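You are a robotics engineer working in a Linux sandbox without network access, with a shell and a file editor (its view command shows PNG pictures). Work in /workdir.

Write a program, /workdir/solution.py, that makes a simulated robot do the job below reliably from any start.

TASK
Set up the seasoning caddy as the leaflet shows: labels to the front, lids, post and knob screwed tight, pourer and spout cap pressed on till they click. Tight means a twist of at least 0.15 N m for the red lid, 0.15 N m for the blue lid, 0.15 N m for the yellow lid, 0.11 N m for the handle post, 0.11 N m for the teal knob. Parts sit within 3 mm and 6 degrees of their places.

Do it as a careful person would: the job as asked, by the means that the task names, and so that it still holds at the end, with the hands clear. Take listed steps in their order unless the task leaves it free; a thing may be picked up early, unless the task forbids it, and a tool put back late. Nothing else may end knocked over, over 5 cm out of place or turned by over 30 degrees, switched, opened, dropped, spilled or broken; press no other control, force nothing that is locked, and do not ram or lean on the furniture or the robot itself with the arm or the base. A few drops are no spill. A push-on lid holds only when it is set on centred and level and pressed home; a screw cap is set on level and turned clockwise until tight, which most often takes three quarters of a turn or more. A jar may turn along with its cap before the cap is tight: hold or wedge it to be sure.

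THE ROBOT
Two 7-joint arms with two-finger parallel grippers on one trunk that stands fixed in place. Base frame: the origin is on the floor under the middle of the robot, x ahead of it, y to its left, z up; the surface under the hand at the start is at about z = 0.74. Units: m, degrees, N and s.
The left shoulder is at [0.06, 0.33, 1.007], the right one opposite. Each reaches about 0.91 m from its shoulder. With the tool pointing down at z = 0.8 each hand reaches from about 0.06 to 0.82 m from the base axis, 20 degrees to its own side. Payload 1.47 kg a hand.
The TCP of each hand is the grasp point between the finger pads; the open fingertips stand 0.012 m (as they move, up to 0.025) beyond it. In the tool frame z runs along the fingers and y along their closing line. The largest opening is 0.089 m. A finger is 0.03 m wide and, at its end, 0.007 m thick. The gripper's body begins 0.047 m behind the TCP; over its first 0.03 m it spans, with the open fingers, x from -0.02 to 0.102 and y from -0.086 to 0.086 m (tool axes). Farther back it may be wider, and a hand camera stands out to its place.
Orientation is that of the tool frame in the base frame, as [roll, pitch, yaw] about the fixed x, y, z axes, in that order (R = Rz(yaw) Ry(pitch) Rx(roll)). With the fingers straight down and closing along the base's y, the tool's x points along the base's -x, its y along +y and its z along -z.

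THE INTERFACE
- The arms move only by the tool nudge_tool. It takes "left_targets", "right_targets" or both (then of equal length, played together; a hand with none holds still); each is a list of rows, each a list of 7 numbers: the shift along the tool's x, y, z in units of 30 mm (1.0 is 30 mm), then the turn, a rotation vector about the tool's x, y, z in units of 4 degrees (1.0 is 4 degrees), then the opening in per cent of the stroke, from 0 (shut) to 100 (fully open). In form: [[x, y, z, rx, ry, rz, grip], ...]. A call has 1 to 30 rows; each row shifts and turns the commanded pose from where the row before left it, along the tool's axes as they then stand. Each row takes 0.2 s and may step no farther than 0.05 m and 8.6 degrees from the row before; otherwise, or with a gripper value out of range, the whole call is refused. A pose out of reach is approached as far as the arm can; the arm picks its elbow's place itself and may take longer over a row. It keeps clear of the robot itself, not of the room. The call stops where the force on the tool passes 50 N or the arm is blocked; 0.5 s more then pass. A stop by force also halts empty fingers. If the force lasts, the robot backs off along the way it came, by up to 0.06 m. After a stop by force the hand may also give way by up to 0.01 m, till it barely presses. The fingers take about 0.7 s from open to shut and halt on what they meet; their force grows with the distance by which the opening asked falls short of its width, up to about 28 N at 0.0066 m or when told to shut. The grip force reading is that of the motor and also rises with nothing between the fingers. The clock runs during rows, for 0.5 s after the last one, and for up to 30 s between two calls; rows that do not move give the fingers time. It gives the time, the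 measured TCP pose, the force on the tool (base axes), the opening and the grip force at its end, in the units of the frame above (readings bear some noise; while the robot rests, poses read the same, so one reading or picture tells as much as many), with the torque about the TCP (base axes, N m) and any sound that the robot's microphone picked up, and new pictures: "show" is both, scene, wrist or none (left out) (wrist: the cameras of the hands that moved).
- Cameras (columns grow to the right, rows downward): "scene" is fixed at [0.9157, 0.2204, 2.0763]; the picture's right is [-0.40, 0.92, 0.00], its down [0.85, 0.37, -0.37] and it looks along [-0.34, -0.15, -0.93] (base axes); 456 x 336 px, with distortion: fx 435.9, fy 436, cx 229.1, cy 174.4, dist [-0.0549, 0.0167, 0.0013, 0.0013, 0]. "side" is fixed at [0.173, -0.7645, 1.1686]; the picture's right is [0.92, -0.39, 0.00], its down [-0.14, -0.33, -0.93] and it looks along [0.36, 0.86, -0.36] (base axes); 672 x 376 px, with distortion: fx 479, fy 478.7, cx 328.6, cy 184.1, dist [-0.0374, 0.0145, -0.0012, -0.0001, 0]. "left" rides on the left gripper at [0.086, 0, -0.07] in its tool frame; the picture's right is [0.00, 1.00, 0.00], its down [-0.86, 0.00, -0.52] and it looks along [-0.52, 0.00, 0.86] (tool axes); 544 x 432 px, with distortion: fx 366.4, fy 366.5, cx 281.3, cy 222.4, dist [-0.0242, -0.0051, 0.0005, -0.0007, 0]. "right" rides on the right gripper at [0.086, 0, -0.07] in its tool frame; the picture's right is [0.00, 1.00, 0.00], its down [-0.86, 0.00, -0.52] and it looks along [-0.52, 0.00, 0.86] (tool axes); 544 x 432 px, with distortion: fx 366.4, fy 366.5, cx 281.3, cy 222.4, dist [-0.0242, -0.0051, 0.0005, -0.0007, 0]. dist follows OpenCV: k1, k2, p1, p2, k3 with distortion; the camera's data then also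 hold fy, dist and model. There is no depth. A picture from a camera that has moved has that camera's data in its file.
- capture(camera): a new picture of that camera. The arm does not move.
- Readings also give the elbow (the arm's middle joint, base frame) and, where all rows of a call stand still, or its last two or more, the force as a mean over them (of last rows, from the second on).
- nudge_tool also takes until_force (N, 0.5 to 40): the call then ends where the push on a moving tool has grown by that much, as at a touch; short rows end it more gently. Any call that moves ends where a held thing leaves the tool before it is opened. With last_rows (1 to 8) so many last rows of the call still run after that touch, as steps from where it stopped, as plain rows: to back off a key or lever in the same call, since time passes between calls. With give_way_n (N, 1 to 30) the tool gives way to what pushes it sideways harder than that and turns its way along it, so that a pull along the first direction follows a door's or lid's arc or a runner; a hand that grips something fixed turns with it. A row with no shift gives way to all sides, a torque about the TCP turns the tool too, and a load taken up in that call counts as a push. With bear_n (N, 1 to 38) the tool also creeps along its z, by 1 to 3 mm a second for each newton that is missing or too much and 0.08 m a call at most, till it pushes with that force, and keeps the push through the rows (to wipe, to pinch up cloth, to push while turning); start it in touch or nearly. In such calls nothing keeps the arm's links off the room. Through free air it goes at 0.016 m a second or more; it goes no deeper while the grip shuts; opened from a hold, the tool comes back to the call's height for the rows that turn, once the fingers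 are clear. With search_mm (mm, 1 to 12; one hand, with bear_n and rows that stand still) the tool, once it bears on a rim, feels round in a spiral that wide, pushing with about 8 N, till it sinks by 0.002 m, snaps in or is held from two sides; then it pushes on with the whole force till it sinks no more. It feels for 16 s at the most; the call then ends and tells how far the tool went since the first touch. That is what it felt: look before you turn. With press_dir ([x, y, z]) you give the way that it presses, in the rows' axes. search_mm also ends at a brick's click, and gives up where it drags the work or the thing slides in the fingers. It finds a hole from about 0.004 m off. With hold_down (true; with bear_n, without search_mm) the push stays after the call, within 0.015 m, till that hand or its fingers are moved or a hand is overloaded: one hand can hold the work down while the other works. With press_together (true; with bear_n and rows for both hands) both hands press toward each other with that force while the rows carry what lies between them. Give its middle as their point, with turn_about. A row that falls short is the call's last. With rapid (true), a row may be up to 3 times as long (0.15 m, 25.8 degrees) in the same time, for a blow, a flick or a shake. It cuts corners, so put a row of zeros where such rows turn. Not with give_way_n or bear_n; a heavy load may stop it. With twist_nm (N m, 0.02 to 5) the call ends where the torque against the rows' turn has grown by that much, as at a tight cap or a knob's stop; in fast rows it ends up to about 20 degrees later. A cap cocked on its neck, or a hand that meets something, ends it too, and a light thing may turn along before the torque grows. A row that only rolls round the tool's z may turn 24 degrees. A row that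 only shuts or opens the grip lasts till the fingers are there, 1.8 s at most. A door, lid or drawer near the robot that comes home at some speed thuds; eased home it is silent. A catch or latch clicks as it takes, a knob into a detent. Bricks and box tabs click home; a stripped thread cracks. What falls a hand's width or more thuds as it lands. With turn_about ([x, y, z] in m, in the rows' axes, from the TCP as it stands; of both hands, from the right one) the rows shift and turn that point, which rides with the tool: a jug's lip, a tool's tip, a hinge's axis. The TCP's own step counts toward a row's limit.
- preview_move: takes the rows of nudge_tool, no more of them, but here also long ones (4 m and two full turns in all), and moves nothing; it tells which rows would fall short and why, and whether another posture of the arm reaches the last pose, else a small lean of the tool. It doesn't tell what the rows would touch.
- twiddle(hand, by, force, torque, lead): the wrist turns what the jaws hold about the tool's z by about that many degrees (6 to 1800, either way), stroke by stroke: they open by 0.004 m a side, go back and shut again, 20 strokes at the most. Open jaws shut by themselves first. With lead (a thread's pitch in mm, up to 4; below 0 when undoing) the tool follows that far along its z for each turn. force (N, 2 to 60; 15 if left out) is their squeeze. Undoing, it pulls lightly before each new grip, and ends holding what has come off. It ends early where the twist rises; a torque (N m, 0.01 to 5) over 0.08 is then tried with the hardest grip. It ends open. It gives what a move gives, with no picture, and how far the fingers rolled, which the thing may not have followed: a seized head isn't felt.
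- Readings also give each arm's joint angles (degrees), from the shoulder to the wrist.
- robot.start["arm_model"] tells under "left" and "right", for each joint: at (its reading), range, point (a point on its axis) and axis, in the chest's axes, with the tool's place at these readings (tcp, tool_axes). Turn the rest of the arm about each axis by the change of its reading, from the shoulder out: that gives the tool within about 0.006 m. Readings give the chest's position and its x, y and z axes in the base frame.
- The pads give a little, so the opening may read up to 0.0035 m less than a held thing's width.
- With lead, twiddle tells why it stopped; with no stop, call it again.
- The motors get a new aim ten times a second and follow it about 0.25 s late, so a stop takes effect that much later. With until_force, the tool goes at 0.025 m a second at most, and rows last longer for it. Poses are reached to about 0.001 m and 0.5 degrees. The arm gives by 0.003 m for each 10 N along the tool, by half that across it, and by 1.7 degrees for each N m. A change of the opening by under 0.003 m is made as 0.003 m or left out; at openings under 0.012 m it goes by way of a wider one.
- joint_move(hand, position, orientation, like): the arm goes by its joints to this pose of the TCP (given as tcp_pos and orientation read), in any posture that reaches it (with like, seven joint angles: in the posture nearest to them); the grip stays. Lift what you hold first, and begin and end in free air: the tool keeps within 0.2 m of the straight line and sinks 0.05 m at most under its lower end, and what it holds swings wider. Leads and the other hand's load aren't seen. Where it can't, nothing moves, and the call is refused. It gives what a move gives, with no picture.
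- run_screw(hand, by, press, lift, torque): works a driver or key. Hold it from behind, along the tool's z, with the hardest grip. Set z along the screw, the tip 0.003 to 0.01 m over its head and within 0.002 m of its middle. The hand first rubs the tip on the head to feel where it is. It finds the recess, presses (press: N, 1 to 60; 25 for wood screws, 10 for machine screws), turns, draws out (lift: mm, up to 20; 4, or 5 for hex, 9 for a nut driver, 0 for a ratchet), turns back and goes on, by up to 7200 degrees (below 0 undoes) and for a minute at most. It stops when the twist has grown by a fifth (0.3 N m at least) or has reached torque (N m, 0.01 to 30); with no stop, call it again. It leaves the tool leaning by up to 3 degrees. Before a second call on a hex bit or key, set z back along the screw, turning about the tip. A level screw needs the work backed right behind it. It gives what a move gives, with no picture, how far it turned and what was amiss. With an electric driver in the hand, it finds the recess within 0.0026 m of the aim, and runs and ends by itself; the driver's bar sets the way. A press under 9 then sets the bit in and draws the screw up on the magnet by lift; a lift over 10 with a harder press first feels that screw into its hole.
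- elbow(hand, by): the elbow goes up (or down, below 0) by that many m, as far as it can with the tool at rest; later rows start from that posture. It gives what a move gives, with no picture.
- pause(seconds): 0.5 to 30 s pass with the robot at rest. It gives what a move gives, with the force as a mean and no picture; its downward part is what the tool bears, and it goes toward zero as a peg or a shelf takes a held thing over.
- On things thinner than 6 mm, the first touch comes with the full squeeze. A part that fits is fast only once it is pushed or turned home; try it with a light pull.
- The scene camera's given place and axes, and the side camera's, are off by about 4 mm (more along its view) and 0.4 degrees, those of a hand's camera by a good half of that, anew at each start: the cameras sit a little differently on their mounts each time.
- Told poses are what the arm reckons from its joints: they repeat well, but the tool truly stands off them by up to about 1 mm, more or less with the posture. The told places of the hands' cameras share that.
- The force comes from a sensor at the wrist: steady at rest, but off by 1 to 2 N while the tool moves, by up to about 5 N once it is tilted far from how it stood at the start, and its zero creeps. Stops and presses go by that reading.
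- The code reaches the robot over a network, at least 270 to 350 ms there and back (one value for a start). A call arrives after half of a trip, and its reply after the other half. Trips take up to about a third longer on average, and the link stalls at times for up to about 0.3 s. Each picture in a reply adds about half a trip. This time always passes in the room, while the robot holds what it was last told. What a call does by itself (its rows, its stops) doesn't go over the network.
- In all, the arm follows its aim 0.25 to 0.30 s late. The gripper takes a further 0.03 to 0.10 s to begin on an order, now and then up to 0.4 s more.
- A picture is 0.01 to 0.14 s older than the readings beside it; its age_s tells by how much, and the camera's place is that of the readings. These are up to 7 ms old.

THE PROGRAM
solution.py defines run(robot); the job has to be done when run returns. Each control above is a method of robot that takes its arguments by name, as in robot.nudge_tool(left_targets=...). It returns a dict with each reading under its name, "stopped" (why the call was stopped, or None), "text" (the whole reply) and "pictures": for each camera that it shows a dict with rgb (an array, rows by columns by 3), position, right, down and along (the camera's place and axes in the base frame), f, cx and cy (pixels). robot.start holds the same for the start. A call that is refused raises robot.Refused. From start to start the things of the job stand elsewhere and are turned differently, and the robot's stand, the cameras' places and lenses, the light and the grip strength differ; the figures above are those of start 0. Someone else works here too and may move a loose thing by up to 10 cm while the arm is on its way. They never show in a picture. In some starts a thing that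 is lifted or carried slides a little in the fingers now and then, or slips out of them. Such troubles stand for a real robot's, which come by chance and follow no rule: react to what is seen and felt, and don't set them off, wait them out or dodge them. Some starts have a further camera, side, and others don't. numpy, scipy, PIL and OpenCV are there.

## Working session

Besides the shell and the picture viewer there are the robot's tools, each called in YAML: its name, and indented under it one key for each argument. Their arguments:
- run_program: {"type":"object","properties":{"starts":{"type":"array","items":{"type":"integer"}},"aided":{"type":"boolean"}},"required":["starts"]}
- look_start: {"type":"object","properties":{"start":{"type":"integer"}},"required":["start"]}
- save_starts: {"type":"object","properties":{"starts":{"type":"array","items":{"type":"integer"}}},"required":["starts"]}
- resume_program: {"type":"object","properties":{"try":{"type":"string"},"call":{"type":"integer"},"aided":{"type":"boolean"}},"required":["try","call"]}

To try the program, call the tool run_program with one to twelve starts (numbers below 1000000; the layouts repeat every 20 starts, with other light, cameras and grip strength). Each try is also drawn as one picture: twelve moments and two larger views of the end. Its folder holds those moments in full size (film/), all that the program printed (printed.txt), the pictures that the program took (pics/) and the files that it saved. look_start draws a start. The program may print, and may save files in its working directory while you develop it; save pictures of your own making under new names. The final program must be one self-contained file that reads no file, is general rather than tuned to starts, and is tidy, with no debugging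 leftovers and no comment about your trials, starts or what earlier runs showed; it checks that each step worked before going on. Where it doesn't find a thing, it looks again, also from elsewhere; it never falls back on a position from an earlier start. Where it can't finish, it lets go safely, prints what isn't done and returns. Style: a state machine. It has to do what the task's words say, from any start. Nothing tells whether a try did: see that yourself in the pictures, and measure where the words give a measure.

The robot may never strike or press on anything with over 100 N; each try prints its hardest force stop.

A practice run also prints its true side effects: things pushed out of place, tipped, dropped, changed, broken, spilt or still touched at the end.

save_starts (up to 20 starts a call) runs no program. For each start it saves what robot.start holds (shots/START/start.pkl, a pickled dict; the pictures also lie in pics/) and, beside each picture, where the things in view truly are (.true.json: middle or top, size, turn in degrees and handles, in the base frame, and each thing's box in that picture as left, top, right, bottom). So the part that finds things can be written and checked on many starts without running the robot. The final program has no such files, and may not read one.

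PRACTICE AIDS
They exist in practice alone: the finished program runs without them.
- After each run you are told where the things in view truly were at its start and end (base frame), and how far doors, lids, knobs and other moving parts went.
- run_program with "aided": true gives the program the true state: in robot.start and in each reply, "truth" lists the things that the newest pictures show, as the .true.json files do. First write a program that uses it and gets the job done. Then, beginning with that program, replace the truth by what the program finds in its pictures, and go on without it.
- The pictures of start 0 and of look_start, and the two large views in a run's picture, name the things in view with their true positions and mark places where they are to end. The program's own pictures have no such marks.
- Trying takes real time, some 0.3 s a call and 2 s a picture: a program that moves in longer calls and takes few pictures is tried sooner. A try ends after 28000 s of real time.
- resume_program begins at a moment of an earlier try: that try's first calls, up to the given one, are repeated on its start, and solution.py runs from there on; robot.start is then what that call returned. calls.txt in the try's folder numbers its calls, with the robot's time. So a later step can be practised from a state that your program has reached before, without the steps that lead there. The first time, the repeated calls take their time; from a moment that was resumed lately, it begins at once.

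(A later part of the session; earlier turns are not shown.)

run_program:
  starts: [224,225,226,227,228,229,230,231,232,233,234,235]

```text
start 224: the program ran to its end; ended at 1410 s after 534 calls; force stops 0; side effects: none; picture: runs/040_start224/film.png
truly, at the start (base frame, m): bamboo caddy base middle [0.61, 0.126, 0.769], turned 91.0 degrees; garlic shaker middle [0.439, 0.348, 0.783], turned -12.0 degrees; sifter top middle [0.543, -0.154, 0.748], turned -85.0 degrees; salt shaker middle [0.65, 0.408, 0.783], turned 82.0 degrees; sifter top middle [0.476, -0.009, 0.748], turned 38.0 degrees; pepper shaker middle [0.564, 0.366, 0.783], turned 17.0 degrees; sifter top middle [0.501, 0.092, 0.748], turned -10.0 degrees; oyster sauce cruet middle [0.391, 0.218, 0.796], turned -33.0 degrees; teal spice spoon middle [0.504, -0.274, 0.802], turned -115.0 degrees; red lid middle [0.44, -0.087, 0.752], turned -68.0 degrees; blue lid middle [0.433, 0.059, 0.752], turned -88.0 degrees; yellow lid middle [0.394, 0.143, 0.752], turned -109.0 degrees; green pourer middle [0.504, -0.078, 0.759], turned -76.0 degrees; black spout cap middle [0.347, -0.12, 0.751], turned -77.0 degrees; handle post middle [0.654, -0.151, 0.811], turned -122.0 degrees; teal knob middle [0.415, -0.18, 0.757], turned -68.0 degrees
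truly, at the end (base frame, m): bamboo caddy base middle [0.609, 0.126, 0.769], turned 91.0 degrees; garlic shaker middle [0.611, 0.001, 0.793], turned 88.0 degrees; sifter top middle [0.609, 0.181, 0.836], turned -87.0 degrees; salt shaker middle [0.61, 0.071, 0.793], turned 88.0 degrees; sifter top middle [0.611, 0.001, 0.836], turned 31.0 degrees; pepper shaker middle [0.609, 0.181, 0.793], turned 88.0 degrees; sifter top middle [0.61, 0.071, 0.836], turned -10.0 degrees; oyster sauce cruet middle [0.609, 0.251, 0.806], turned 91.0 degrees; teal spice spoon middle [0.642, 0.126, 0.827], turned 91.0 degrees; red lid middle [0.611, 0.001, 0.836], turned 126.0 degrees; blue lid middle [0.61, 0.071, 0.836], turned 75.0 degrees; yellow lid middle [0.609, 0.181, 0.836], turned 25.0 degrees; green pourer middle [0.609, 0.251, 0.869], turned -45.0 degrees; black spout cap middle [0.609, 0.251, 0.885], turned -48.0 degrees; handle post middle [0.589, 0.126, 0.841], turned -122.0 degrees; teal knob middle [0.589, 0.126, 0.917], turned -37.0 degrees
Done: pepper on the caddy.
Done: cruet on the caddy.
Done: garlic on the caddy.
Done: salt on the caddy.
Done: sifter on the salt.
Done: sifter on the garlic.
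Done: sifter on the pepper.
Done: blue lid on the salt.
Done: red lid on the garlic.
Done: yellow lid on the pepper.
Done: pourer on the cruet.
Done: cap on the pourer.
Done: post on the caddy.
Done: knob on the post.
Done: spoon on the caddy.
The caddy is set up.

start 225: the program ran to its end; ended at 1411 s after 539 calls; force stops 0; side effects: none; picture: runs/040_start225/film.png
truly, at the start (base frame, m): bamboo caddy base middle [0.586, 0.134, 0.769], turned -90.0 degrees; garlic shaker middle [0.454, 0.466, 0.783], turned 11.0 degrees; sifter top middle [0.672, 0.436, 0.748], turned -85.0 degrees; salt shaker middle [0.587, 0.432, 0.783], turned 20.0 degrees; sifter top middle [0.487, 0.283, 0.748], turned -134.0 degrees; pepper shaker middle [0.688, 0.079, 0.783], turned 161.0 degrees; sifter top middle [0.676, -0.069, 0.748], turned -27.0 degrees; oyster sauce cruet middle [0.396, 0.321, 0.796], turned 77.0 degrees; teal spice spoon middle [0.488, -0.255, 0.802], turned -82.0 degrees; red lid middle [0.428, 0.031, 0.752], turned -63.0 degrees; blue lid middle [0.403, 0.104, 0.752], turned -107.0 degrees; yellow lid middle [0.438, 0.209, 0.752], turned -125.0 degrees; green pourer middle [0.519, -0.085, 0.759], turned -52.0 degrees; black spout cap middle [0.432, -0.034, 0.751], turned -106.0 degrees; handle post middle [0.687, -0.015, 0.811], turned -88.0 degrees; teal knob middle [0.405, -0.109, 0.757], turned -13.0 degrees
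truly, at the end (base frame, m): bamboo caddy base middle [0.586, 0.134, 0.769], turned -90.0 degrees; garlic shaker middle [0.587, 0.259, 0.793], turned -93.0 degrees; sifter top middle [0.587, 0.189, 0.836], turned -119.0 degrees; salt shaker middle [0.587, 0.189, 0.793], turned -93.0 degrees; sifter top middle [0.587, 0.259, 0.836], turned -137.0 degrees; pepper shaker middle [0.586, 0.079, 0.793], turned -93.0 degrees; sifter top middle [0.586, 0.08, 0.836], turned 1.0 degrees; oyster sauce cruet middle [0.586, 0.01, 0.806], turned -90.0 degrees; teal spice spoon middle [0.554, 0.134, 0.827], turned -90.0 degrees; red lid middle [0.587, 0.259, 0.836], turned -169.0 degrees; blue lid middle [0.587, 0.189, 0.836], turned 57.0 degrees; yellow lid middle [0.586, 0.079, 0.836], turned 40.0 degrees; green pourer middle [0.586, 0.01, 0.869], turned -23.0 degrees; black spout cap middle [0.586, 0.01, 0.885], turned -77.0 degrees; handle post middle [0.606, 0.134, 0.841], turned -58.0 degrees; teal knob middle [0.606, 0.134, 0.917], turned 45.0 degrees
Done: pepper on the caddy.
Done: salt on the caddy.
Done: garlic on the caddy.
Done: cruet on the caddy.
Done: sifter on the garlic.
Done: sifter on the pepper.
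Done: sifter on the salt.
Done: yellow lid on the pepper.
Done: blue lid on the salt.
Done: red lid on the garlic.
Done: pourer on the cruet.
Done: cap on the pourer.
Done: post on the caddy.
Done: knob on the post.
Done: spoon on the caddy.
The caddy is set up.

start 226: the program ran to its end; ended at 1458 s after 577 calls; force stops 0; side effects: none; picture: runs/040_start226/film.png
truly, at the start (base frame, m): bamboo caddy base middle [0.637, 0.047, 0.769], turned -87.0 degrees; garlic shaker middle [0.485, 0.132, 0.783], turned 5.0 degrees; sifter top middle [0.528, -0.069, 0.748], turned -141.0 degrees; salt shaker middle [0.524, 0.295, 0.783], turned -177.0 degrees; sifter top middle [0.704, 0.284, 0.748], turned -172.0 degrees; pepper shaker middle [0.456, 0.233, 0.783], turned 3.0 degrees; sifter top middle [0.369, 0.206, 0.748], turned -112.0 degrees; oyster sauce cruet middle [0.697, 0.375, 0.796], turned 26.0 degrees; teal spice spoon middle [0.559, -0.352, 0.802], turned -76.0 degrees; red lid middle [0.453, -0.058, 0.752], turned 57.0 degrees; blue lid middle [0.43, 0.019, 0.752], turned -106.0 degrees; yellow lid middle [0.397, 0.122, 0.752], turned -153.0 degrees; green pourer middle [0.501, -0.197, 0.759], turned -80.0 degrees; black spout cap middle [0.407, -0.152, 0.751], turned -117.0 degrees; handle post middle [0.678, -0.254, 0.811], turned -120.0 degrees; teal knob middle [0.578, -0.224, 0.757], turned 24.0 degrees
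truly, at the end (base frame, m): bamboo caddy base middle [0.637, 0.048, 0.769], turned -87.0 degrees; garlic shaker middle [0.631, 0.172, 0.793], turned -89.0 degrees; sifter top middle [0.639, -0.007, 0.836], turned -144.0 degrees; salt shaker middle [0.634, 0.102, 0.793], turned -89.0 degrees; sifter top middle [0.631, 0.172, 0.836], turned 149.0 degrees; pepper shaker middle [0.639, -0.007, 0.793], turned -89.0 degrees; sifter top middle [0.634, 0.103, 0.836], turned -174.0 degrees; oyster sauce cruet middle [0.644, -0.077, 0.806], turned -87.0 degrees; teal spice spoon middle [0.604, 0.045, 0.827], turned -87.0 degrees; red lid middle [0.631, 0.172, 0.836], turned -136.0 degrees; blue lid middle [0.634, 0.102, 0.836], turned 57.0 degrees; yellow lid middle [0.639, -0.007, 0.836], turned 75.0 degrees; green pourer middle [0.644, -0.077, 0.869], turned -107.0 degrees; black spout cap middle [0.644, -0.077, 0.885], turned -139.0 degrees; handle post middle [0.657, 0.049, 0.841], turned 3.0 degrees; teal knob middle [0.657, 0.049, 0.917], turned 58.0 degrees
Done: garlic on the caddy.
Done: salt on the caddy.
Done: pepper on the caddy.
Done: cruet on the caddy.
Done: sifter on the pepper.
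Done: sifter on the garlic.
Done: sifter on the salt.
Done: yellow lid on the pepper.
Done: red lid on the garlic.
Done: blue lid on the salt.
Done: pourer on the cruet.
Done: cap on the pourer.
Done: post on the caddy.
Done: knob on the post.
Done: spoon on the caddy.
The caddy is set up.

start 227: the program ran to its end; ended at 1586 s after 585 calls; force stops 0; side effects: none; picture: runs/040_start227/film.png
truly, at the start (base frame, m): bamboo caddy base middle [0.595, -0.013, 0.769], turned -100.0 degrees; garlic shaker middle [0.348, 0.385, 0.783], turned 156.0 degrees; sifter top middle [0.467, 0.075, 0.748], turned -13.0 degrees; salt shaker middle [0.438, 0.436, 0.783], turned -166.0 degrees; sifter top middle [0.339, -0.2, 0.748], turned -30.0 degrees; pepper shaker middle [0.399, 0.244, 0.783], turned -179.0 degrees; sifter top middle [0.357, -0.384, 0.748], turned 59.0 degrees; oyster sauce cruet middle [0.512, 0.246, 0.796], turned 89.0 degrees; teal spice spoon middle [0.365, -0.299, 0.802], turned -77.0 degrees; red lid middle [0.372, -0.061, 0.752], turned -124.0 degrees; blue lid middle [0.397, 0.044, 0.752], turned -91.0 degrees; yellow lid middle [0.368, 0.153, 0.752], turned -80.0 degrees; green pourer middle [0.435, -0.146, 0.759], turned -96.0 degrees; black spout cap middle [0.437, -0.05, 0.751], turned -116.0 degrees; handle post middle [0.573, -0.241, 0.811], turned -101.0 degrees; teal knob middle [0.461, -0.26, 0.757], turned -70.0 degrees
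truly, at the end (base frame, m): bamboo caddy base middle [0.595, -0.013, 0.769], turned -100.0 degrees; garlic shaker middle [0.616, 0.111, 0.793], turned -102.0 degrees; sifter top middle [0.604, 0.041, 0.836], turned -28.0 degrees; salt shaker middle [0.604, 0.042, 0.793], turned -102.0 degrees; sifter top middle [0.586, -0.067, 0.836], turned -11.0 degrees; pepper shaker middle [0.586, -0.067, 0.793], turned -102.0 degrees; sifter top middle [0.616, 0.11, 0.836], turned 17.0 degrees; oyster sauce cruet middle [0.575, -0.135, 0.806], turned -100.0 degrees; teal spice spoon middle [0.562, -0.007, 0.827], turned -99.0 degrees; red lid middle [0.616, 0.111, 0.836], turned 62.0 degrees; blue lid middle [0.604, 0.042, 0.836], turned 124.0 degrees; yellow lid middle [0.586, -0.067, 0.836], turned 44.0 degrees; green pourer middle [0.575, -0.135, 0.869], turned -106.0 degrees; black spout cap middle [0.575, -0.135, 0.885], turned -153.0 degrees; handle post middle [0.615, -0.016, 0.841], turned -111.0 degrees; teal knob middle [0.615, -0.016, 0.917], turned -19.0 degrees
Done: pepper on the caddy.
Done: garlic on the caddy.
Done: cruet on the caddy.
Done: salt on the caddy.
Done: sifter on the salt.
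Done: sifter on the pepper.
Done: sifter on the garlic.
Done: blue lid on the salt.
Done: red lid on the garlic.
Done: yellow lid on the pepper.
Done: pourer on the cruet.
Done: cap on the pourer.
Done: post on the caddy.
Done: knob on the post.
Done: spoon on the caddy.
The caddy is set up.

start 228: the program ran to its end; ended at 1437 s after 524 calls; force stops 0; side effects: none; picture: runs/040_start228/film.png
truly, at the start (base frame, m): bamboo caddy base middle [0.482, 0.093, 0.769], turned -98.0 degrees; garlic shaker middle [0.333, 0.46, 0.783], turned -110.0 degrees; sifter top middle [0.334, -0.023, 0.748], turned 90.0 degrees; salt shaker middle [0.515, 0.474, 0.783], turned 122.0 degrees; sifter top middle [0.517, -0.275, 0.748], turned -85.0 degrees; pepper shaker middle [0.375, 0.382, 0.783], turned 163.0 degrees; sifter top middle [0.464, -0.187, 0.748], turned 78.0 degrees; oyster sauce cruet middle [0.5, 0.323, 0.796], turned 18.0 degrees; teal spice spoon middle [0.324, -0.307, 0.802], turned -120.0 degrees; red lid middle [0.342, 0.111, 0.752], turned -66.0 degrees; blue lid middle [0.274, 0.017, 0.752], turned -81.0 degrees; yellow lid middle [0.352, 0.194, 0.752], turned -89.0 degrees; green pourer middle [0.355, -0.128, 0.759], turned -105.0 degrees; black spout cap middle [0.378, -0.208, 0.751], turned -126.0 degrees; handle post middle [0.54, -0.224, 0.811], turned -109.0 degrees; teal knob middle [0.296, -0.199, 0.757], turned -90.0 degrees
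truly, at the end (base frame, m): bamboo caddy base middle [0.482, 0.093, 0.769], turned -98.0 degrees; garlic shaker middle [0.5, 0.217, 0.793], turned -100.0 degrees; sifter top middle [0.474, 0.039, 0.836], turned 109.0 degrees; salt shaker middle [0.49, 0.147, 0.793], turned -100.0 degrees; sifter top middle [0.5, 0.217, 0.836], turned -65.0 degrees; pepper shaker middle [0.475, 0.039, 0.793], turned -100.0 degrees; sifter top middle [0.491, 0.148, 0.836], turned 65.0 degrees; oyster sauce cruet middle [0.465, -0.031, 0.806], turned -99.0 degrees; teal spice spoon middle [0.45, 0.098, 0.827], turned -98.0 degrees; red lid middle [0.5, 0.217, 0.836], turned 152.0 degrees; blue lid middle [0.49, 0.147, 0.836], turned 104.0 degrees; yellow lid middle [0.475, 0.039, 0.836], turned 98.0 degrees; green pourer middle [0.465, -0.031, 0.869], turned -117.0 degrees; black spout cap middle [0.465, -0.031, 0.885], turned -136.0 degrees; handle post middle [0.502, 0.09, 0.841], turned -87.0 degrees; teal knob middle [0.502, 0.09, 0.917], turned 112.0 degrees
Done: garlic on the caddy.
Done: salt on the caddy.
Done: cruet on the caddy.
Done: pepper on the caddy.
Done: sifter on the pepper.
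Done: sifter on the salt.
Done: sifter on the garlic.
Done: red lid on the garlic.
Done: yellow lid on the pepper.
Done: blue lid on the salt.
Done: pourer on the cruet.
Done: cap on the pourer.
Done: post on the caddy.
Done: knob on the post.
Done: spoon on the caddy.
The caddy is set up.

start 229: the program ran to its end; ended at 1385 s after 506 calls; force stops 0; side effects: none; picture: runs/040_start229/film.png
truly, at the start (base frame, m): bamboo caddy base middle [0.483, 0.079, 0.769], turned -77.0 degrees; garlic shaker middle [0.257, 0.34, 0.783], turned -12.0 degrees; sifter top middle [0.245, 0.444, 0.748], turned -163.0 degrees; salt shaker middle [0.528, 0.48, 0.783], turned 68.0 degrees; sifter top middle [0.335, 0.058, 0.748], turned -83.0 degrees; pepper shaker middle [0.279, 0.259, 0.783], turned -141.0 degrees; sifter top middle [0.257, -0.199, 0.748], turned -169.0 degrees; oyster sauce cruet middle [0.357, 0.333, 0.796], turned 164.0 degrees; teal spice spoon middle [0.338, -0.278, 0.802], turned -75.0 degrees; red lid middle [0.274, -0.027, 0.752], turned -96.0 degrees; blue lid middle [0.264, 0.036, 0.752], turned -84.0 degrees; yellow lid middle [0.33, 0.18, 0.752], turned 161.0 degrees; green pourer middle [0.359, -0.05, 0.759], turned -112.0 degrees; black spout cap middle [0.294, -0.111, 0.749], turned 83.0 degrees; handle post middle [0.505, -0.191, 0.811], turned -72.0 degrees; teal knob middle [0.347, -0.168, 0.757], turned 30.0 degrees
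truly, at the end (base frame, m): bamboo caddy base middle [0.482, 0.079, 0.769], turned -77.0 degrees; garlic shaker middle [0.455, 0.201, 0.793], turned -80.0 degrees; sifter top middle [0.455, 0.201, 0.836], turned -111.0 degrees; salt shaker middle [0.47, 0.132, 0.793], turned -80.0 degrees; sifter top middle [0.47, 0.132, 0.836], turned -43.0 degrees; pepper shaker middle [0.494, 0.025, 0.793], turned -80.0 degrees; sifter top middle [0.495, 0.025, 0.836], turned -152.0 degrees; oyster sauce cruet middle [0.51, -0.043, 0.806], turned -77.0 degrees; teal spice spoon middle [0.451, 0.071, 0.827], turned -77.0 degrees; red lid middle [0.455, 0.201, 0.836], turned 84.0 degrees; blue lid middle [0.47, 0.132, 0.836], turned 123.0 degrees; yellow lid middle [0.494, 0.025, 0.836], turned -21.0 degrees; green pourer middle [0.51, -0.043, 0.869], turned -130.0 degrees; black spout cap middle [0.51, -0.043, 0.885], turned -47.0 degrees; handle post middle [0.502, 0.083, 0.841], turned -59.0 degrees; teal knob middle [0.502, 0.083, 0.917], turned 102.0 degrees
Done: garlic on the caddy.
Done: pepper on the caddy.
Done: salt on the caddy.
Done: cruet on the caddy.
Done: sifter on the salt.
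Trouble in 'grasp': the fingers don't have the sifter by its width
Done: sifter on the pepper.
Done: sifter on the garlic.
Done: yellow lid on the pepper.
Done: blue lid on the salt.
Done: red lid on the garlic.
Done: pourer on the cruet.
Done: cap on the pourer.
Done: post on the caddy.
Done: knob on the post.
Done: spoon on the caddy.
The caddy is set up.

start 230: the program ran to its end; ended at 1391 s after 537 calls; force stops 0; side effects: none; picture: runs/040_start230/film.png
truly, at the start (base frame, m): bamboo caddy base middle [0.465, 0.088, 0.769], turned 81.0 degrees; garlic shaker middle [0.585, 0.378, 0.783], turned -30.0 degrees; sifter top middle [0.475, 0.332, 0.748], turned 129.0 degrees; salt shaker middle [0.25, 0.233, 0.783], turned 56.0 degrees; sifter top middle [0.447, -0.161, 0.748], turned 137.0 degrees; pepper shaker middle [0.329, 0.223, 0.783], turned -82.0 degrees; sifter top middle [0.627, -0.18, 0.748], turned 100.0 degrees; oyster sauce cruet middle [0.293, 0.394, 0.796], turned -174.0 degrees; teal spice spoon middle [0.29, -0.299, 0.802], turned -111.0 degrees; red lid middle [0.266, -0.079, 0.752], turned -104.0 degrees; blue lid middle [0.292, 0.063, 0.752], turned 66.0 degrees; yellow lid middle [0.249, 0.157, 0.752], turned -162.0 degrees; green pourer middle [0.344, -0.071, 0.759], turned -118.0 degrees; black spout cap middle [0.284, -0.134, 0.751], turned -120.0 degrees; handle post middle [0.539, -0.158, 0.811], turned -61.0 degrees; teal knob middle [0.444, -0.247, 0.757], turned 147.0 degrees
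truly, at the end (base frame, m): bamboo caddy base middle [0.464, 0.088, 0.769], turned 81.0 degrees; garlic shaker middle [0.445, -0.035, 0.793], turned 79.0 degrees; sifter top middle [0.473, 0.143, 0.836], turned 117.0 degrees; salt shaker middle [0.456, 0.034, 0.793], turned 79.0 degrees; sifter top middle [0.445, -0.036, 0.836], turned 155.0 degrees; pepper shaker middle [0.472, 0.143, 0.793], turned 79.0 degrees; sifter top middle [0.455, 0.033, 0.836], turned 148.0 degrees; oyster sauce cruet middle [0.484, 0.212, 0.806], turned 81.0 degrees; teal spice spoon middle [0.497, 0.084, 0.827], turned 80.0 degrees; red lid middle [0.445, -0.035, 0.836], turned 52.0 degrees; blue lid middle [0.456, 0.034, 0.836], turned -105.0 degrees; yellow lid middle [0.472, 0.143, 0.836], turned -8.0 degrees; green pourer middle [0.484, 0.212, 0.869], turned 30.0 degrees; black spout cap middle [0.484, 0.212, 0.885], turned -129.0 degrees; handle post middle [0.444, 0.091, 0.841], turned -12.0 degrees; teal knob middle [0.444, 0.091, 0.917], turned -131.0 degrees
Done: pepper on the caddy.
Done: salt on the caddy.
Done: garlic on the caddy.
Done: cruet on the caddy.
Done: sifter on the garlic.
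Done: sifter on the pepper.
Done: sifter on the salt.
Done: blue lid on the salt.
Done: red lid on the garlic.
Done: yellow lid on the pepper.
Done: pourer on the cruet.
Done: cap on the pourer.
Done: post on the caddy.
Done: knob on the post.
Done: spoon on the caddy.
The caddy is set up.

start 231: the program ran to its end; ended at 1467 s after 535 calls; force stops 0; side effects: none; picture: runs/040_start231/film.png
truly, at the start (base frame, m): bamboo caddy base middle [0.499, 0.016, 0.769], turned -104.0 degrees; garlic shaker middle [0.475, 0.398, 0.783], turned -143.0 degrees; sifter top middle [0.259, 0.422, 0.748], turned -11.0 degrees; salt shaker middle [0.398, 0.239, 0.783], turned -14.0 degrees; sifter top middle [0.227, 0.108, 0.748], turned 106.0 degrees; pepper shaker middle [0.292, 0.321, 0.783], turned 42.0 degrees; sifter top middle [0.472, 0.265, 0.748], turned -163.0 degrees; oyster sauce cruet middle [0.33, 0.436, 0.796], turned -83.0 degrees; teal spice spoon middle [0.365, -0.342, 0.802], turned -74.0 degrees; red lid middle [0.294, -0.005, 0.752], turned -116.0 degrees; blue lid middle [0.31, 0.069, 0.752], turned -93.0 degrees; yellow lid middle [0.307, 0.155, 0.752], turned 73.0 degrees; green pourer middle [0.345, -0.112, 0.759], turned -163.0 degrees; black spout cap middle [0.256, -0.086, 0.749], turned 83.0 degrees; handle post middle [0.556, -0.201, 0.811], turned -77.0 degrees; teal knob middle [0.466, -0.22, 0.757], turned 82.0 degrees
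truly, at the end (base frame, m): bamboo caddy base middle [0.499, 0.015, 0.769], turned -104.0 degrees; garlic shaker middle [0.529, 0.137, 0.793], turned -106.0 degrees; sifter top middle [0.486, -0.037, 0.836], turned 0.0 degrees; salt shaker middle [0.512, 0.069, 0.793], turned -106.0 degrees; sifter top middle [0.512, 0.068, 0.836], turned 125.0 degrees; pepper shaker middle [0.486, -0.038, 0.793], turned -106.0 degrees; sifter top middle [0.529, 0.137, 0.836], turned -150.0 degrees; oyster sauce cruet middle [0.469, -0.106, 0.806], turned -104.0 degrees; teal spice spoon middle [0.467, 0.023, 0.827], turned -103.0 degrees; red lid middle [0.529, 0.137, 0.836], turned 96.0 degrees; blue lid middle [0.512, 0.069, 0.836], turned 56.0 degrees; yellow lid middle [0.486, -0.038, 0.836], turned 165.0 degrees; green pourer middle [0.469, -0.106, 0.869], turned -146.0 degrees; black spout cap middle [0.469, -0.106, 0.885], turned -44.0 degrees; handle post middle [0.518, 0.011, 0.841], turned -60.0 degrees; teal knob middle [0.518, 0.011, 0.917], turned 97.0 degrees
Done: salt on the caddy.
Done: pepper on the caddy.
Done: garlic on the caddy.
Done: cruet on the caddy.
Done: sifter on the garlic.
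Done: sifter on the salt.
Done: sifter on the pepper.
Done: blue lid on the salt.
Done: yellow lid on the pepper.
Done: red lid on the garlic.
Done: pourer on the cruet.
Done: cap on the pourer.
Done: post on the caddy.
Done: knob on the post.
Done: spoon on the caddy.
The caddy is set up.

start 232: the program ran to its end; ended at 1487 s after 548 calls; force stops 0; side effects: none; picture: runs/040_start232/film.png
truly, at the start (base frame, m): bamboo caddy base middle [0.52, 0.032, 0.769], turned -82.0 degrees; garlic shaker middle [0.441, 0.509, 0.783], turned -111.0 degrees; sifter top middle [0.327, 0.494, 0.748], turned 82.0 degrees; salt shaker middle [0.391, 0.381, 0.783], turned 20.0 degrees; sifter top middle [0.277, -0.219, 0.748], turned 178.0 degrees; pepper shaker middle [0.567, 0.317, 0.783], turned -160.0 degrees; sifter top middle [0.468, 0.3, 0.748], turned 75.0 degrees; oyster sauce cruet middle [0.496, 0.43, 0.796], turned 101.0 degrees; teal spice spoon middle [0.412, -0.276, 0.802], turned -85.0 degrees; red lid middle [0.402, -0.012, 0.752], turned -98.0 degrees; blue lid middle [0.305, 0.027, 0.752], turned 61.0 degrees; yellow lid middle [0.379, 0.122, 0.752], turned -92.0 degrees; green pourer middle [0.389, -0.079, 0.759], turned -75.0 degrees; black spout cap middle [0.338, -0.12, 0.749], turned -72.0 degrees; handle post middle [0.581, -0.22, 0.811], turned -99.0 degrees; teal knob middle [0.375, -0.18, 0.757], turned -71.0 degrees
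truly, at the end (base frame, m): bamboo caddy base middle [0.52, 0.032, 0.769], turned -82.0 degrees; garlic shaker middle [0.502, 0.156, 0.793], turned -84.0 degrees; sifter top middle [0.512, 0.087, 0.836], turned 86.0 degrees; salt shaker middle [0.512, 0.087, 0.793], turned -84.0 degrees; sifter top middle [0.529, -0.022, 0.836], turned -87.0 degrees; pepper shaker middle [0.528, -0.022, 0.793], turned -84.0 degrees; sifter top middle [0.502, 0.156, 0.836], turned 55.0 degrees; oyster sauce cruet middle [0.539, -0.092, 0.806], turned -82.0 degrees; teal spice spoon middle [0.487, 0.027, 0.827], turned -82.0 degrees; red lid middle [0.502, 0.156, 0.836], turned 104.0 degrees; blue lid middle [0.512, 0.087, 0.836], turned -156.0 degrees; yellow lid middle [0.528, -0.022, 0.836], turned 51.0 degrees; green pourer middle [0.539, -0.092, 0.869], turned -98.0 degrees; black spout cap middle [0.539, -0.092, 0.885], turned -52.0 degrees; handle post middle [0.54, 0.035, 0.841], turned -60.0 degrees; teal knob middle [0.54, 0.035, 0.917], turned -93.0 degrees
Done: pepper on the caddy.
Done: garlic on the caddy.
Done: cruet on the caddy.
Done: salt on the caddy.
Done: sifter on the garlic.
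Done: sifter on the pepper.
Done: sifter on the salt.
Done: red lid on the garlic.
Done: yellow lid on the pepper.
Done: blue lid on the salt.
Done: pourer on the cruet.
Done: cap on the pourer.
Done: post on the caddy.
Done: knob on the post.
Done: spoon on the caddy.
The caddy is set up.

start 233: the program ran to its end; ended at 1536 s after 578 calls; force stops 0; side effects: none; picture: runs/040_start233/film.png
truly, at the start (base frame, m): bamboo caddy base middle [0.468, 0.091, 0.769], turned -84.0 degrees; garlic shaker middle [0.247, 0.299, 0.783], turned 107.0 degrees; sifter top middle [0.318, 0.266, 0.748], turned -47.0 degrees; salt shaker middle [0.519, 0.461, 0.783], turned -12.0 degrees; sifter top middle [0.351, -0.142, 0.748], turned -98.0 degrees; pepper shaker middle [0.354, 0.475, 0.783], turned 15.0 degrees; sifter top middle [0.337, 0.01, 0.748], turned -104.0 degrees; oyster sauce cruet middle [0.31, 0.392, 0.796], turned -33.0 degrees; teal spice spoon middle [0.365, -0.304, 0.802], turned -123.0 degrees; red lid middle [0.247, -0.026, 0.752], turned -24.0 degrees; blue lid middle [0.269, 0.056, 0.752], turned -104.0 degrees; yellow lid middle [0.308, 0.167, 0.752], turned 89.0 degrees; green pourer middle [0.333, -0.078, 0.759], turned 6.0 degrees; black spout cap middle [0.264, -0.159, 0.751], turned -87.0 degrees; handle post middle [0.526, -0.225, 0.811], turned -75.0 degrees; teal knob middle [0.443, -0.18, 0.757], turned -109.0 degrees
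truly, at the end (base frame, m): bamboo caddy base middle [0.469, 0.09, 0.769], turned -84.0 degrees; garlic shaker middle [0.456, 0.215, 0.793], turned -86.0 degrees; sifter top middle [0.456, 0.214, 0.836], turned -74.0 degrees; salt shaker middle [0.463, 0.145, 0.793], turned -86.0 degrees; sifter top middle [0.463, 0.145, 0.836], turned -33.0 degrees; pepper shaker middle [0.474, 0.036, 0.793], turned -86.0 degrees; sifter top middle [0.474, 0.036, 0.836], turned -93.0 degrees; oyster sauce cruet middle [0.482, -0.034, 0.806], turned -84.0 degrees; teal spice spoon middle [0.435, 0.087, 0.827], turned -84.0 degrees; red lid middle [0.456, 0.215, 0.836], turned -95.0 degrees; blue lid middle [0.463, 0.145, 0.836], turned 95.0 degrees; yellow lid middle [0.474, 0.036, 0.836], turned -104.0 degrees; green pourer middle [0.482, -0.034, 0.869], turned -17.0 degrees; black spout cap middle [0.482, -0.034, 0.885], turned -80.0 degrees; handle post middle [0.488, 0.092, 0.841], turned -70.0 degrees; teal knob middle [0.488, 0.092, 0.917], turned -133.0 degrees
Done: garlic on the caddy.
Done: pepper on the caddy.
Done: cruet on the caddy.
Done: salt on the caddy.
Done: sifter on the pepper.
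Done: sifter on the garlic.
Done: sifter on the salt.
Done: yellow lid on the pepper.
Done: blue lid on the salt.
Done: red lid on the garlic.
Done: pourer on the cruet.
Done: cap on the pourer.
Trouble in 'grasp': stopped in row 7 (right hand): the held thing left the tool; the commanded pose is now the measured one
Done: post on the caddy.
Done: knob on the post.
The spoon sits the wrong way, so it is taken out again.
Done: spoon on the caddy.
The caddy is set up.

start 234: the program ran to its end; ended at 1363 s after 487 calls; force stops 0; side effects: none; picture: runs/040_start234/film.png
truly, at the start (base frame, m): bamboo caddy base middle [0.491, 0.021, 0.769], turned -103.0 degrees; garlic shaker middle [0.275, 0.491, 0.783], turned 47.0 degrees; sifter top middle [0.433, 0.229, 0.748], turned 109.0 degrees; salt shaker middle [0.45, 0.356, 0.783], turned -20.0 degrees; sifter top middle [0.318, -0.017, 0.748], turned -149.0 degrees; pepper shaker middle [0.358, 0.286, 0.783], turned -104.0 degrees; sifter top middle [0.332, 0.132, 0.748], turned 48.0 degrees; oyster sauce cruet middle [0.27, 0.298, 0.796], turned -155.0 degrees; teal spice spoon middle [0.374, -0.307, 0.802], turned -73.0 degrees; red lid middle [0.343, 0.057, 0.752], turned 99.0 degrees; blue lid middle [0.248, 0.04, 0.752], turned -72.0 degrees; yellow lid middle [0.264, 0.206, 0.752], turned -79.0 degrees; green pourer middle [0.352, -0.09, 0.759], turned -94.0 degrees; black spout cap middle [0.244, -0.082, 0.749], turned 145.0 degrees; handle post middle [0.521, -0.229, 0.811], turned -91.0 degrees; teal knob middle [0.333, -0.156, 0.757], turned -91.0 degrees
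truly, at the end (base frame, m): bamboo caddy base middle [0.491, 0.021, 0.769], turned -104.0 degrees; garlic shaker middle [0.52, 0.142, 0.793], turned -106.0 degrees; sifter top middle [0.52, 0.142, 0.836], turned 75.0 degrees; salt shaker middle [0.504, 0.074, 0.793], turned -106.0 degrees; sifter top middle [0.479, -0.033, 0.836], turned -165.0 degrees; pepper shaker middle [0.478, -0.033, 0.793], turned -106.0 degrees; sifter top middle [0.504, 0.074, 0.836], turned 64.0 degrees; oyster sauce cruet middle [0.462, -0.1, 0.806], turned -104.0 degrees; teal spice spoon middle [0.459, 0.028, 0.827], turned -104.0 degrees; red lid middle [0.52, 0.142, 0.836], turned -49.0 degrees; blue lid middle [0.504, 0.074, 0.836], turned 78.0 degrees; yellow lid middle [0.478, -0.033, 0.836], turned 12.0 degrees; green pourer middle [0.462, -0.1, 0.869], turned -110.0 degrees; black spout cap middle [0.462, -0.1, 0.885], turned -15.0 degrees; handle post middle [0.511, 0.016, 0.841], turned -75.0 degrees; teal knob middle [0.511, 0.016, 0.917], turned -105.0 degrees
Done: salt on the caddy.
Done: pepper on the caddy.
Done: garlic on the caddy.
Done: cruet on the caddy.
Done: sifter on the garlic.
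Done: sifter on the pepper.
Done: sifter on the salt.
Done: red lid on the garlic.
Done: blue lid on the salt.
Done: yellow lid on the pepper.
Done: pourer on the cruet.
Done: cap on the pourer.
Done: post on the caddy.
Done: knob on the post.
Done: spoon on the caddy.
The caddy is set up.

start 235: the program ran to its end; ended at 1413 s after 503 calls; force stops 0; side effects: none; picture: runs/040_start235/film.png
truly, at the start (base frame, m): bamboo caddy base middle [0.535, 0.051, 0.769], turned -94.0 degrees; garlic shaker middle [0.565, 0.309, 0.783], turned -168.0 degrees; sifter top middle [0.416, 0.429, 0.748], turned 125.0 degrees; salt shaker middle [0.409, 0.264, 0.783], turned 160.0 degrees; sifter top middle [0.51, -0.177, 0.748], turned 169.0 degrees; pepper shaker middle [0.482, 0.326, 0.783], turned 91.0 degrees; sifter top middle [0.327, 0.138, 0.748], turned 116.0 degrees; oyster sauce cruet middle [0.588, 0.417, 0.796], turned 21.0 degrees; teal spice spoon middle [0.465, -0.341, 0.802], turned -72.0 degrees; red lid middle [0.331, -0.094, 0.752], turned -158.0 degrees; blue lid middle [0.405, 0.105, 0.752], turned -174.0 degrees; yellow lid middle [0.323, 0.028, 0.752], turned -92.0 degrees; green pourer middle [0.401, -0.109, 0.759], turned 60.0 degrees; black spout cap middle [0.334, -0.03, 0.751], turned -127.0 degrees; handle post middle [0.507, -0.245, 0.811], turned -114.0 degrees; teal knob middle [0.31, -0.225, 0.757], turned -101.0 degrees
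truly, at the end (base frame, m): bamboo caddy base middle [0.535, 0.051, 0.769], turned -94.0 degrees; garlic shaker middle [0.543, 0.176, 0.793], turned -96.0 degrees; sifter top middle [0.543, 0.176, 0.836], turned 146.0 degrees; salt shaker middle [0.539, 0.106, 0.793], turned -96.0 degrees; sifter top middle [0.532, -0.004, 0.836], turned -169.0 degrees; pepper shaker middle [0.532, -0.004, 0.793], turned -96.0 degrees; sifter top middle [0.538, 0.106, 0.836], turned 83.0 degrees; oyster sauce cruet middle [0.528, -0.073, 0.806], turned -94.0 degrees; teal spice spoon middle [0.503, 0.053, 0.827], turned -93.0 degrees; red lid middle [0.543, 0.176, 0.836], turned 0.0 degrees; blue lid middle [0.539, 0.106, 0.836], turned 17.0 degrees; yellow lid middle [0.532, -0.004, 0.836], turned 69.0 degrees; green pourer middle [0.528, -0.073, 0.869], turned 85.0 degrees; black spout cap middle [0.528, -0.073, 0.885], turned -160.0 degrees; handle post middle [0.555, 0.05, 0.841], turned -117.0 degrees; teal knob middle [0.555, 0.05, 0.917], turned -134.0 degrees
Done: garlic on the caddy.
Done: salt on the caddy.
Done: pepper on the caddy.
Done: cruet on the caddy.
Done: sifter on the pepper.
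Done: sifter on the salt.
Done: sifter on the garlic.
Done: blue lid on the salt.
Done: yellow lid on the pepper.
Done: red lid on the garlic.
Done: pourer on the cruet.
Done: cap on the pourer.
Done: post on the caddy.
Done: knob on the post.
Done: spoon on the caddy.
The caddy is set up.
```

```bash
cd /workdir && cmp solution.py /tmp/sol_040.py && echo same && wc -l solution.py && python3 -m py_compile solution.py && echo compiled && grep -n -i -E "open\(|pickle|\.load|truth|imwrite|debug|start [0-9]|trial" solution.py | head -30
```

```text
same
2310 solution.py
compiled
1655:        self.loads = dict.fromkeys(HANDS)
1658:        return [hand for hand in HANDS if not self.loads[hand]]
1671:        body, load = self.body, self.loads[hand]
1707:        if self.loads[hand]:
1708:            thing, hold = self.loads[hand]
1818:        load = self.pilot.loads.get(self.hand)
2041:        self.pilot.loads[self.hand] = part, hold
2056:        self.pilot.loads[self.hand] = part, np.linalg.solve(view.tool, part.pose)
2081:            self.pilot.loads[giver], self.pilot.loads[taker] = None, (part, np.linalg.inv(meeting.grasp))
2119:        self.pilot.loads[self.hand] = None
2170:            self.pilot.loads[self.hand] = None
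2275:                self.pilot.loads[self.hand] = None
2282:                if not self.pilot.loads[hand] and self.body.grips[hand] == 0 and self.body.opening(hand) > 0.005:
```

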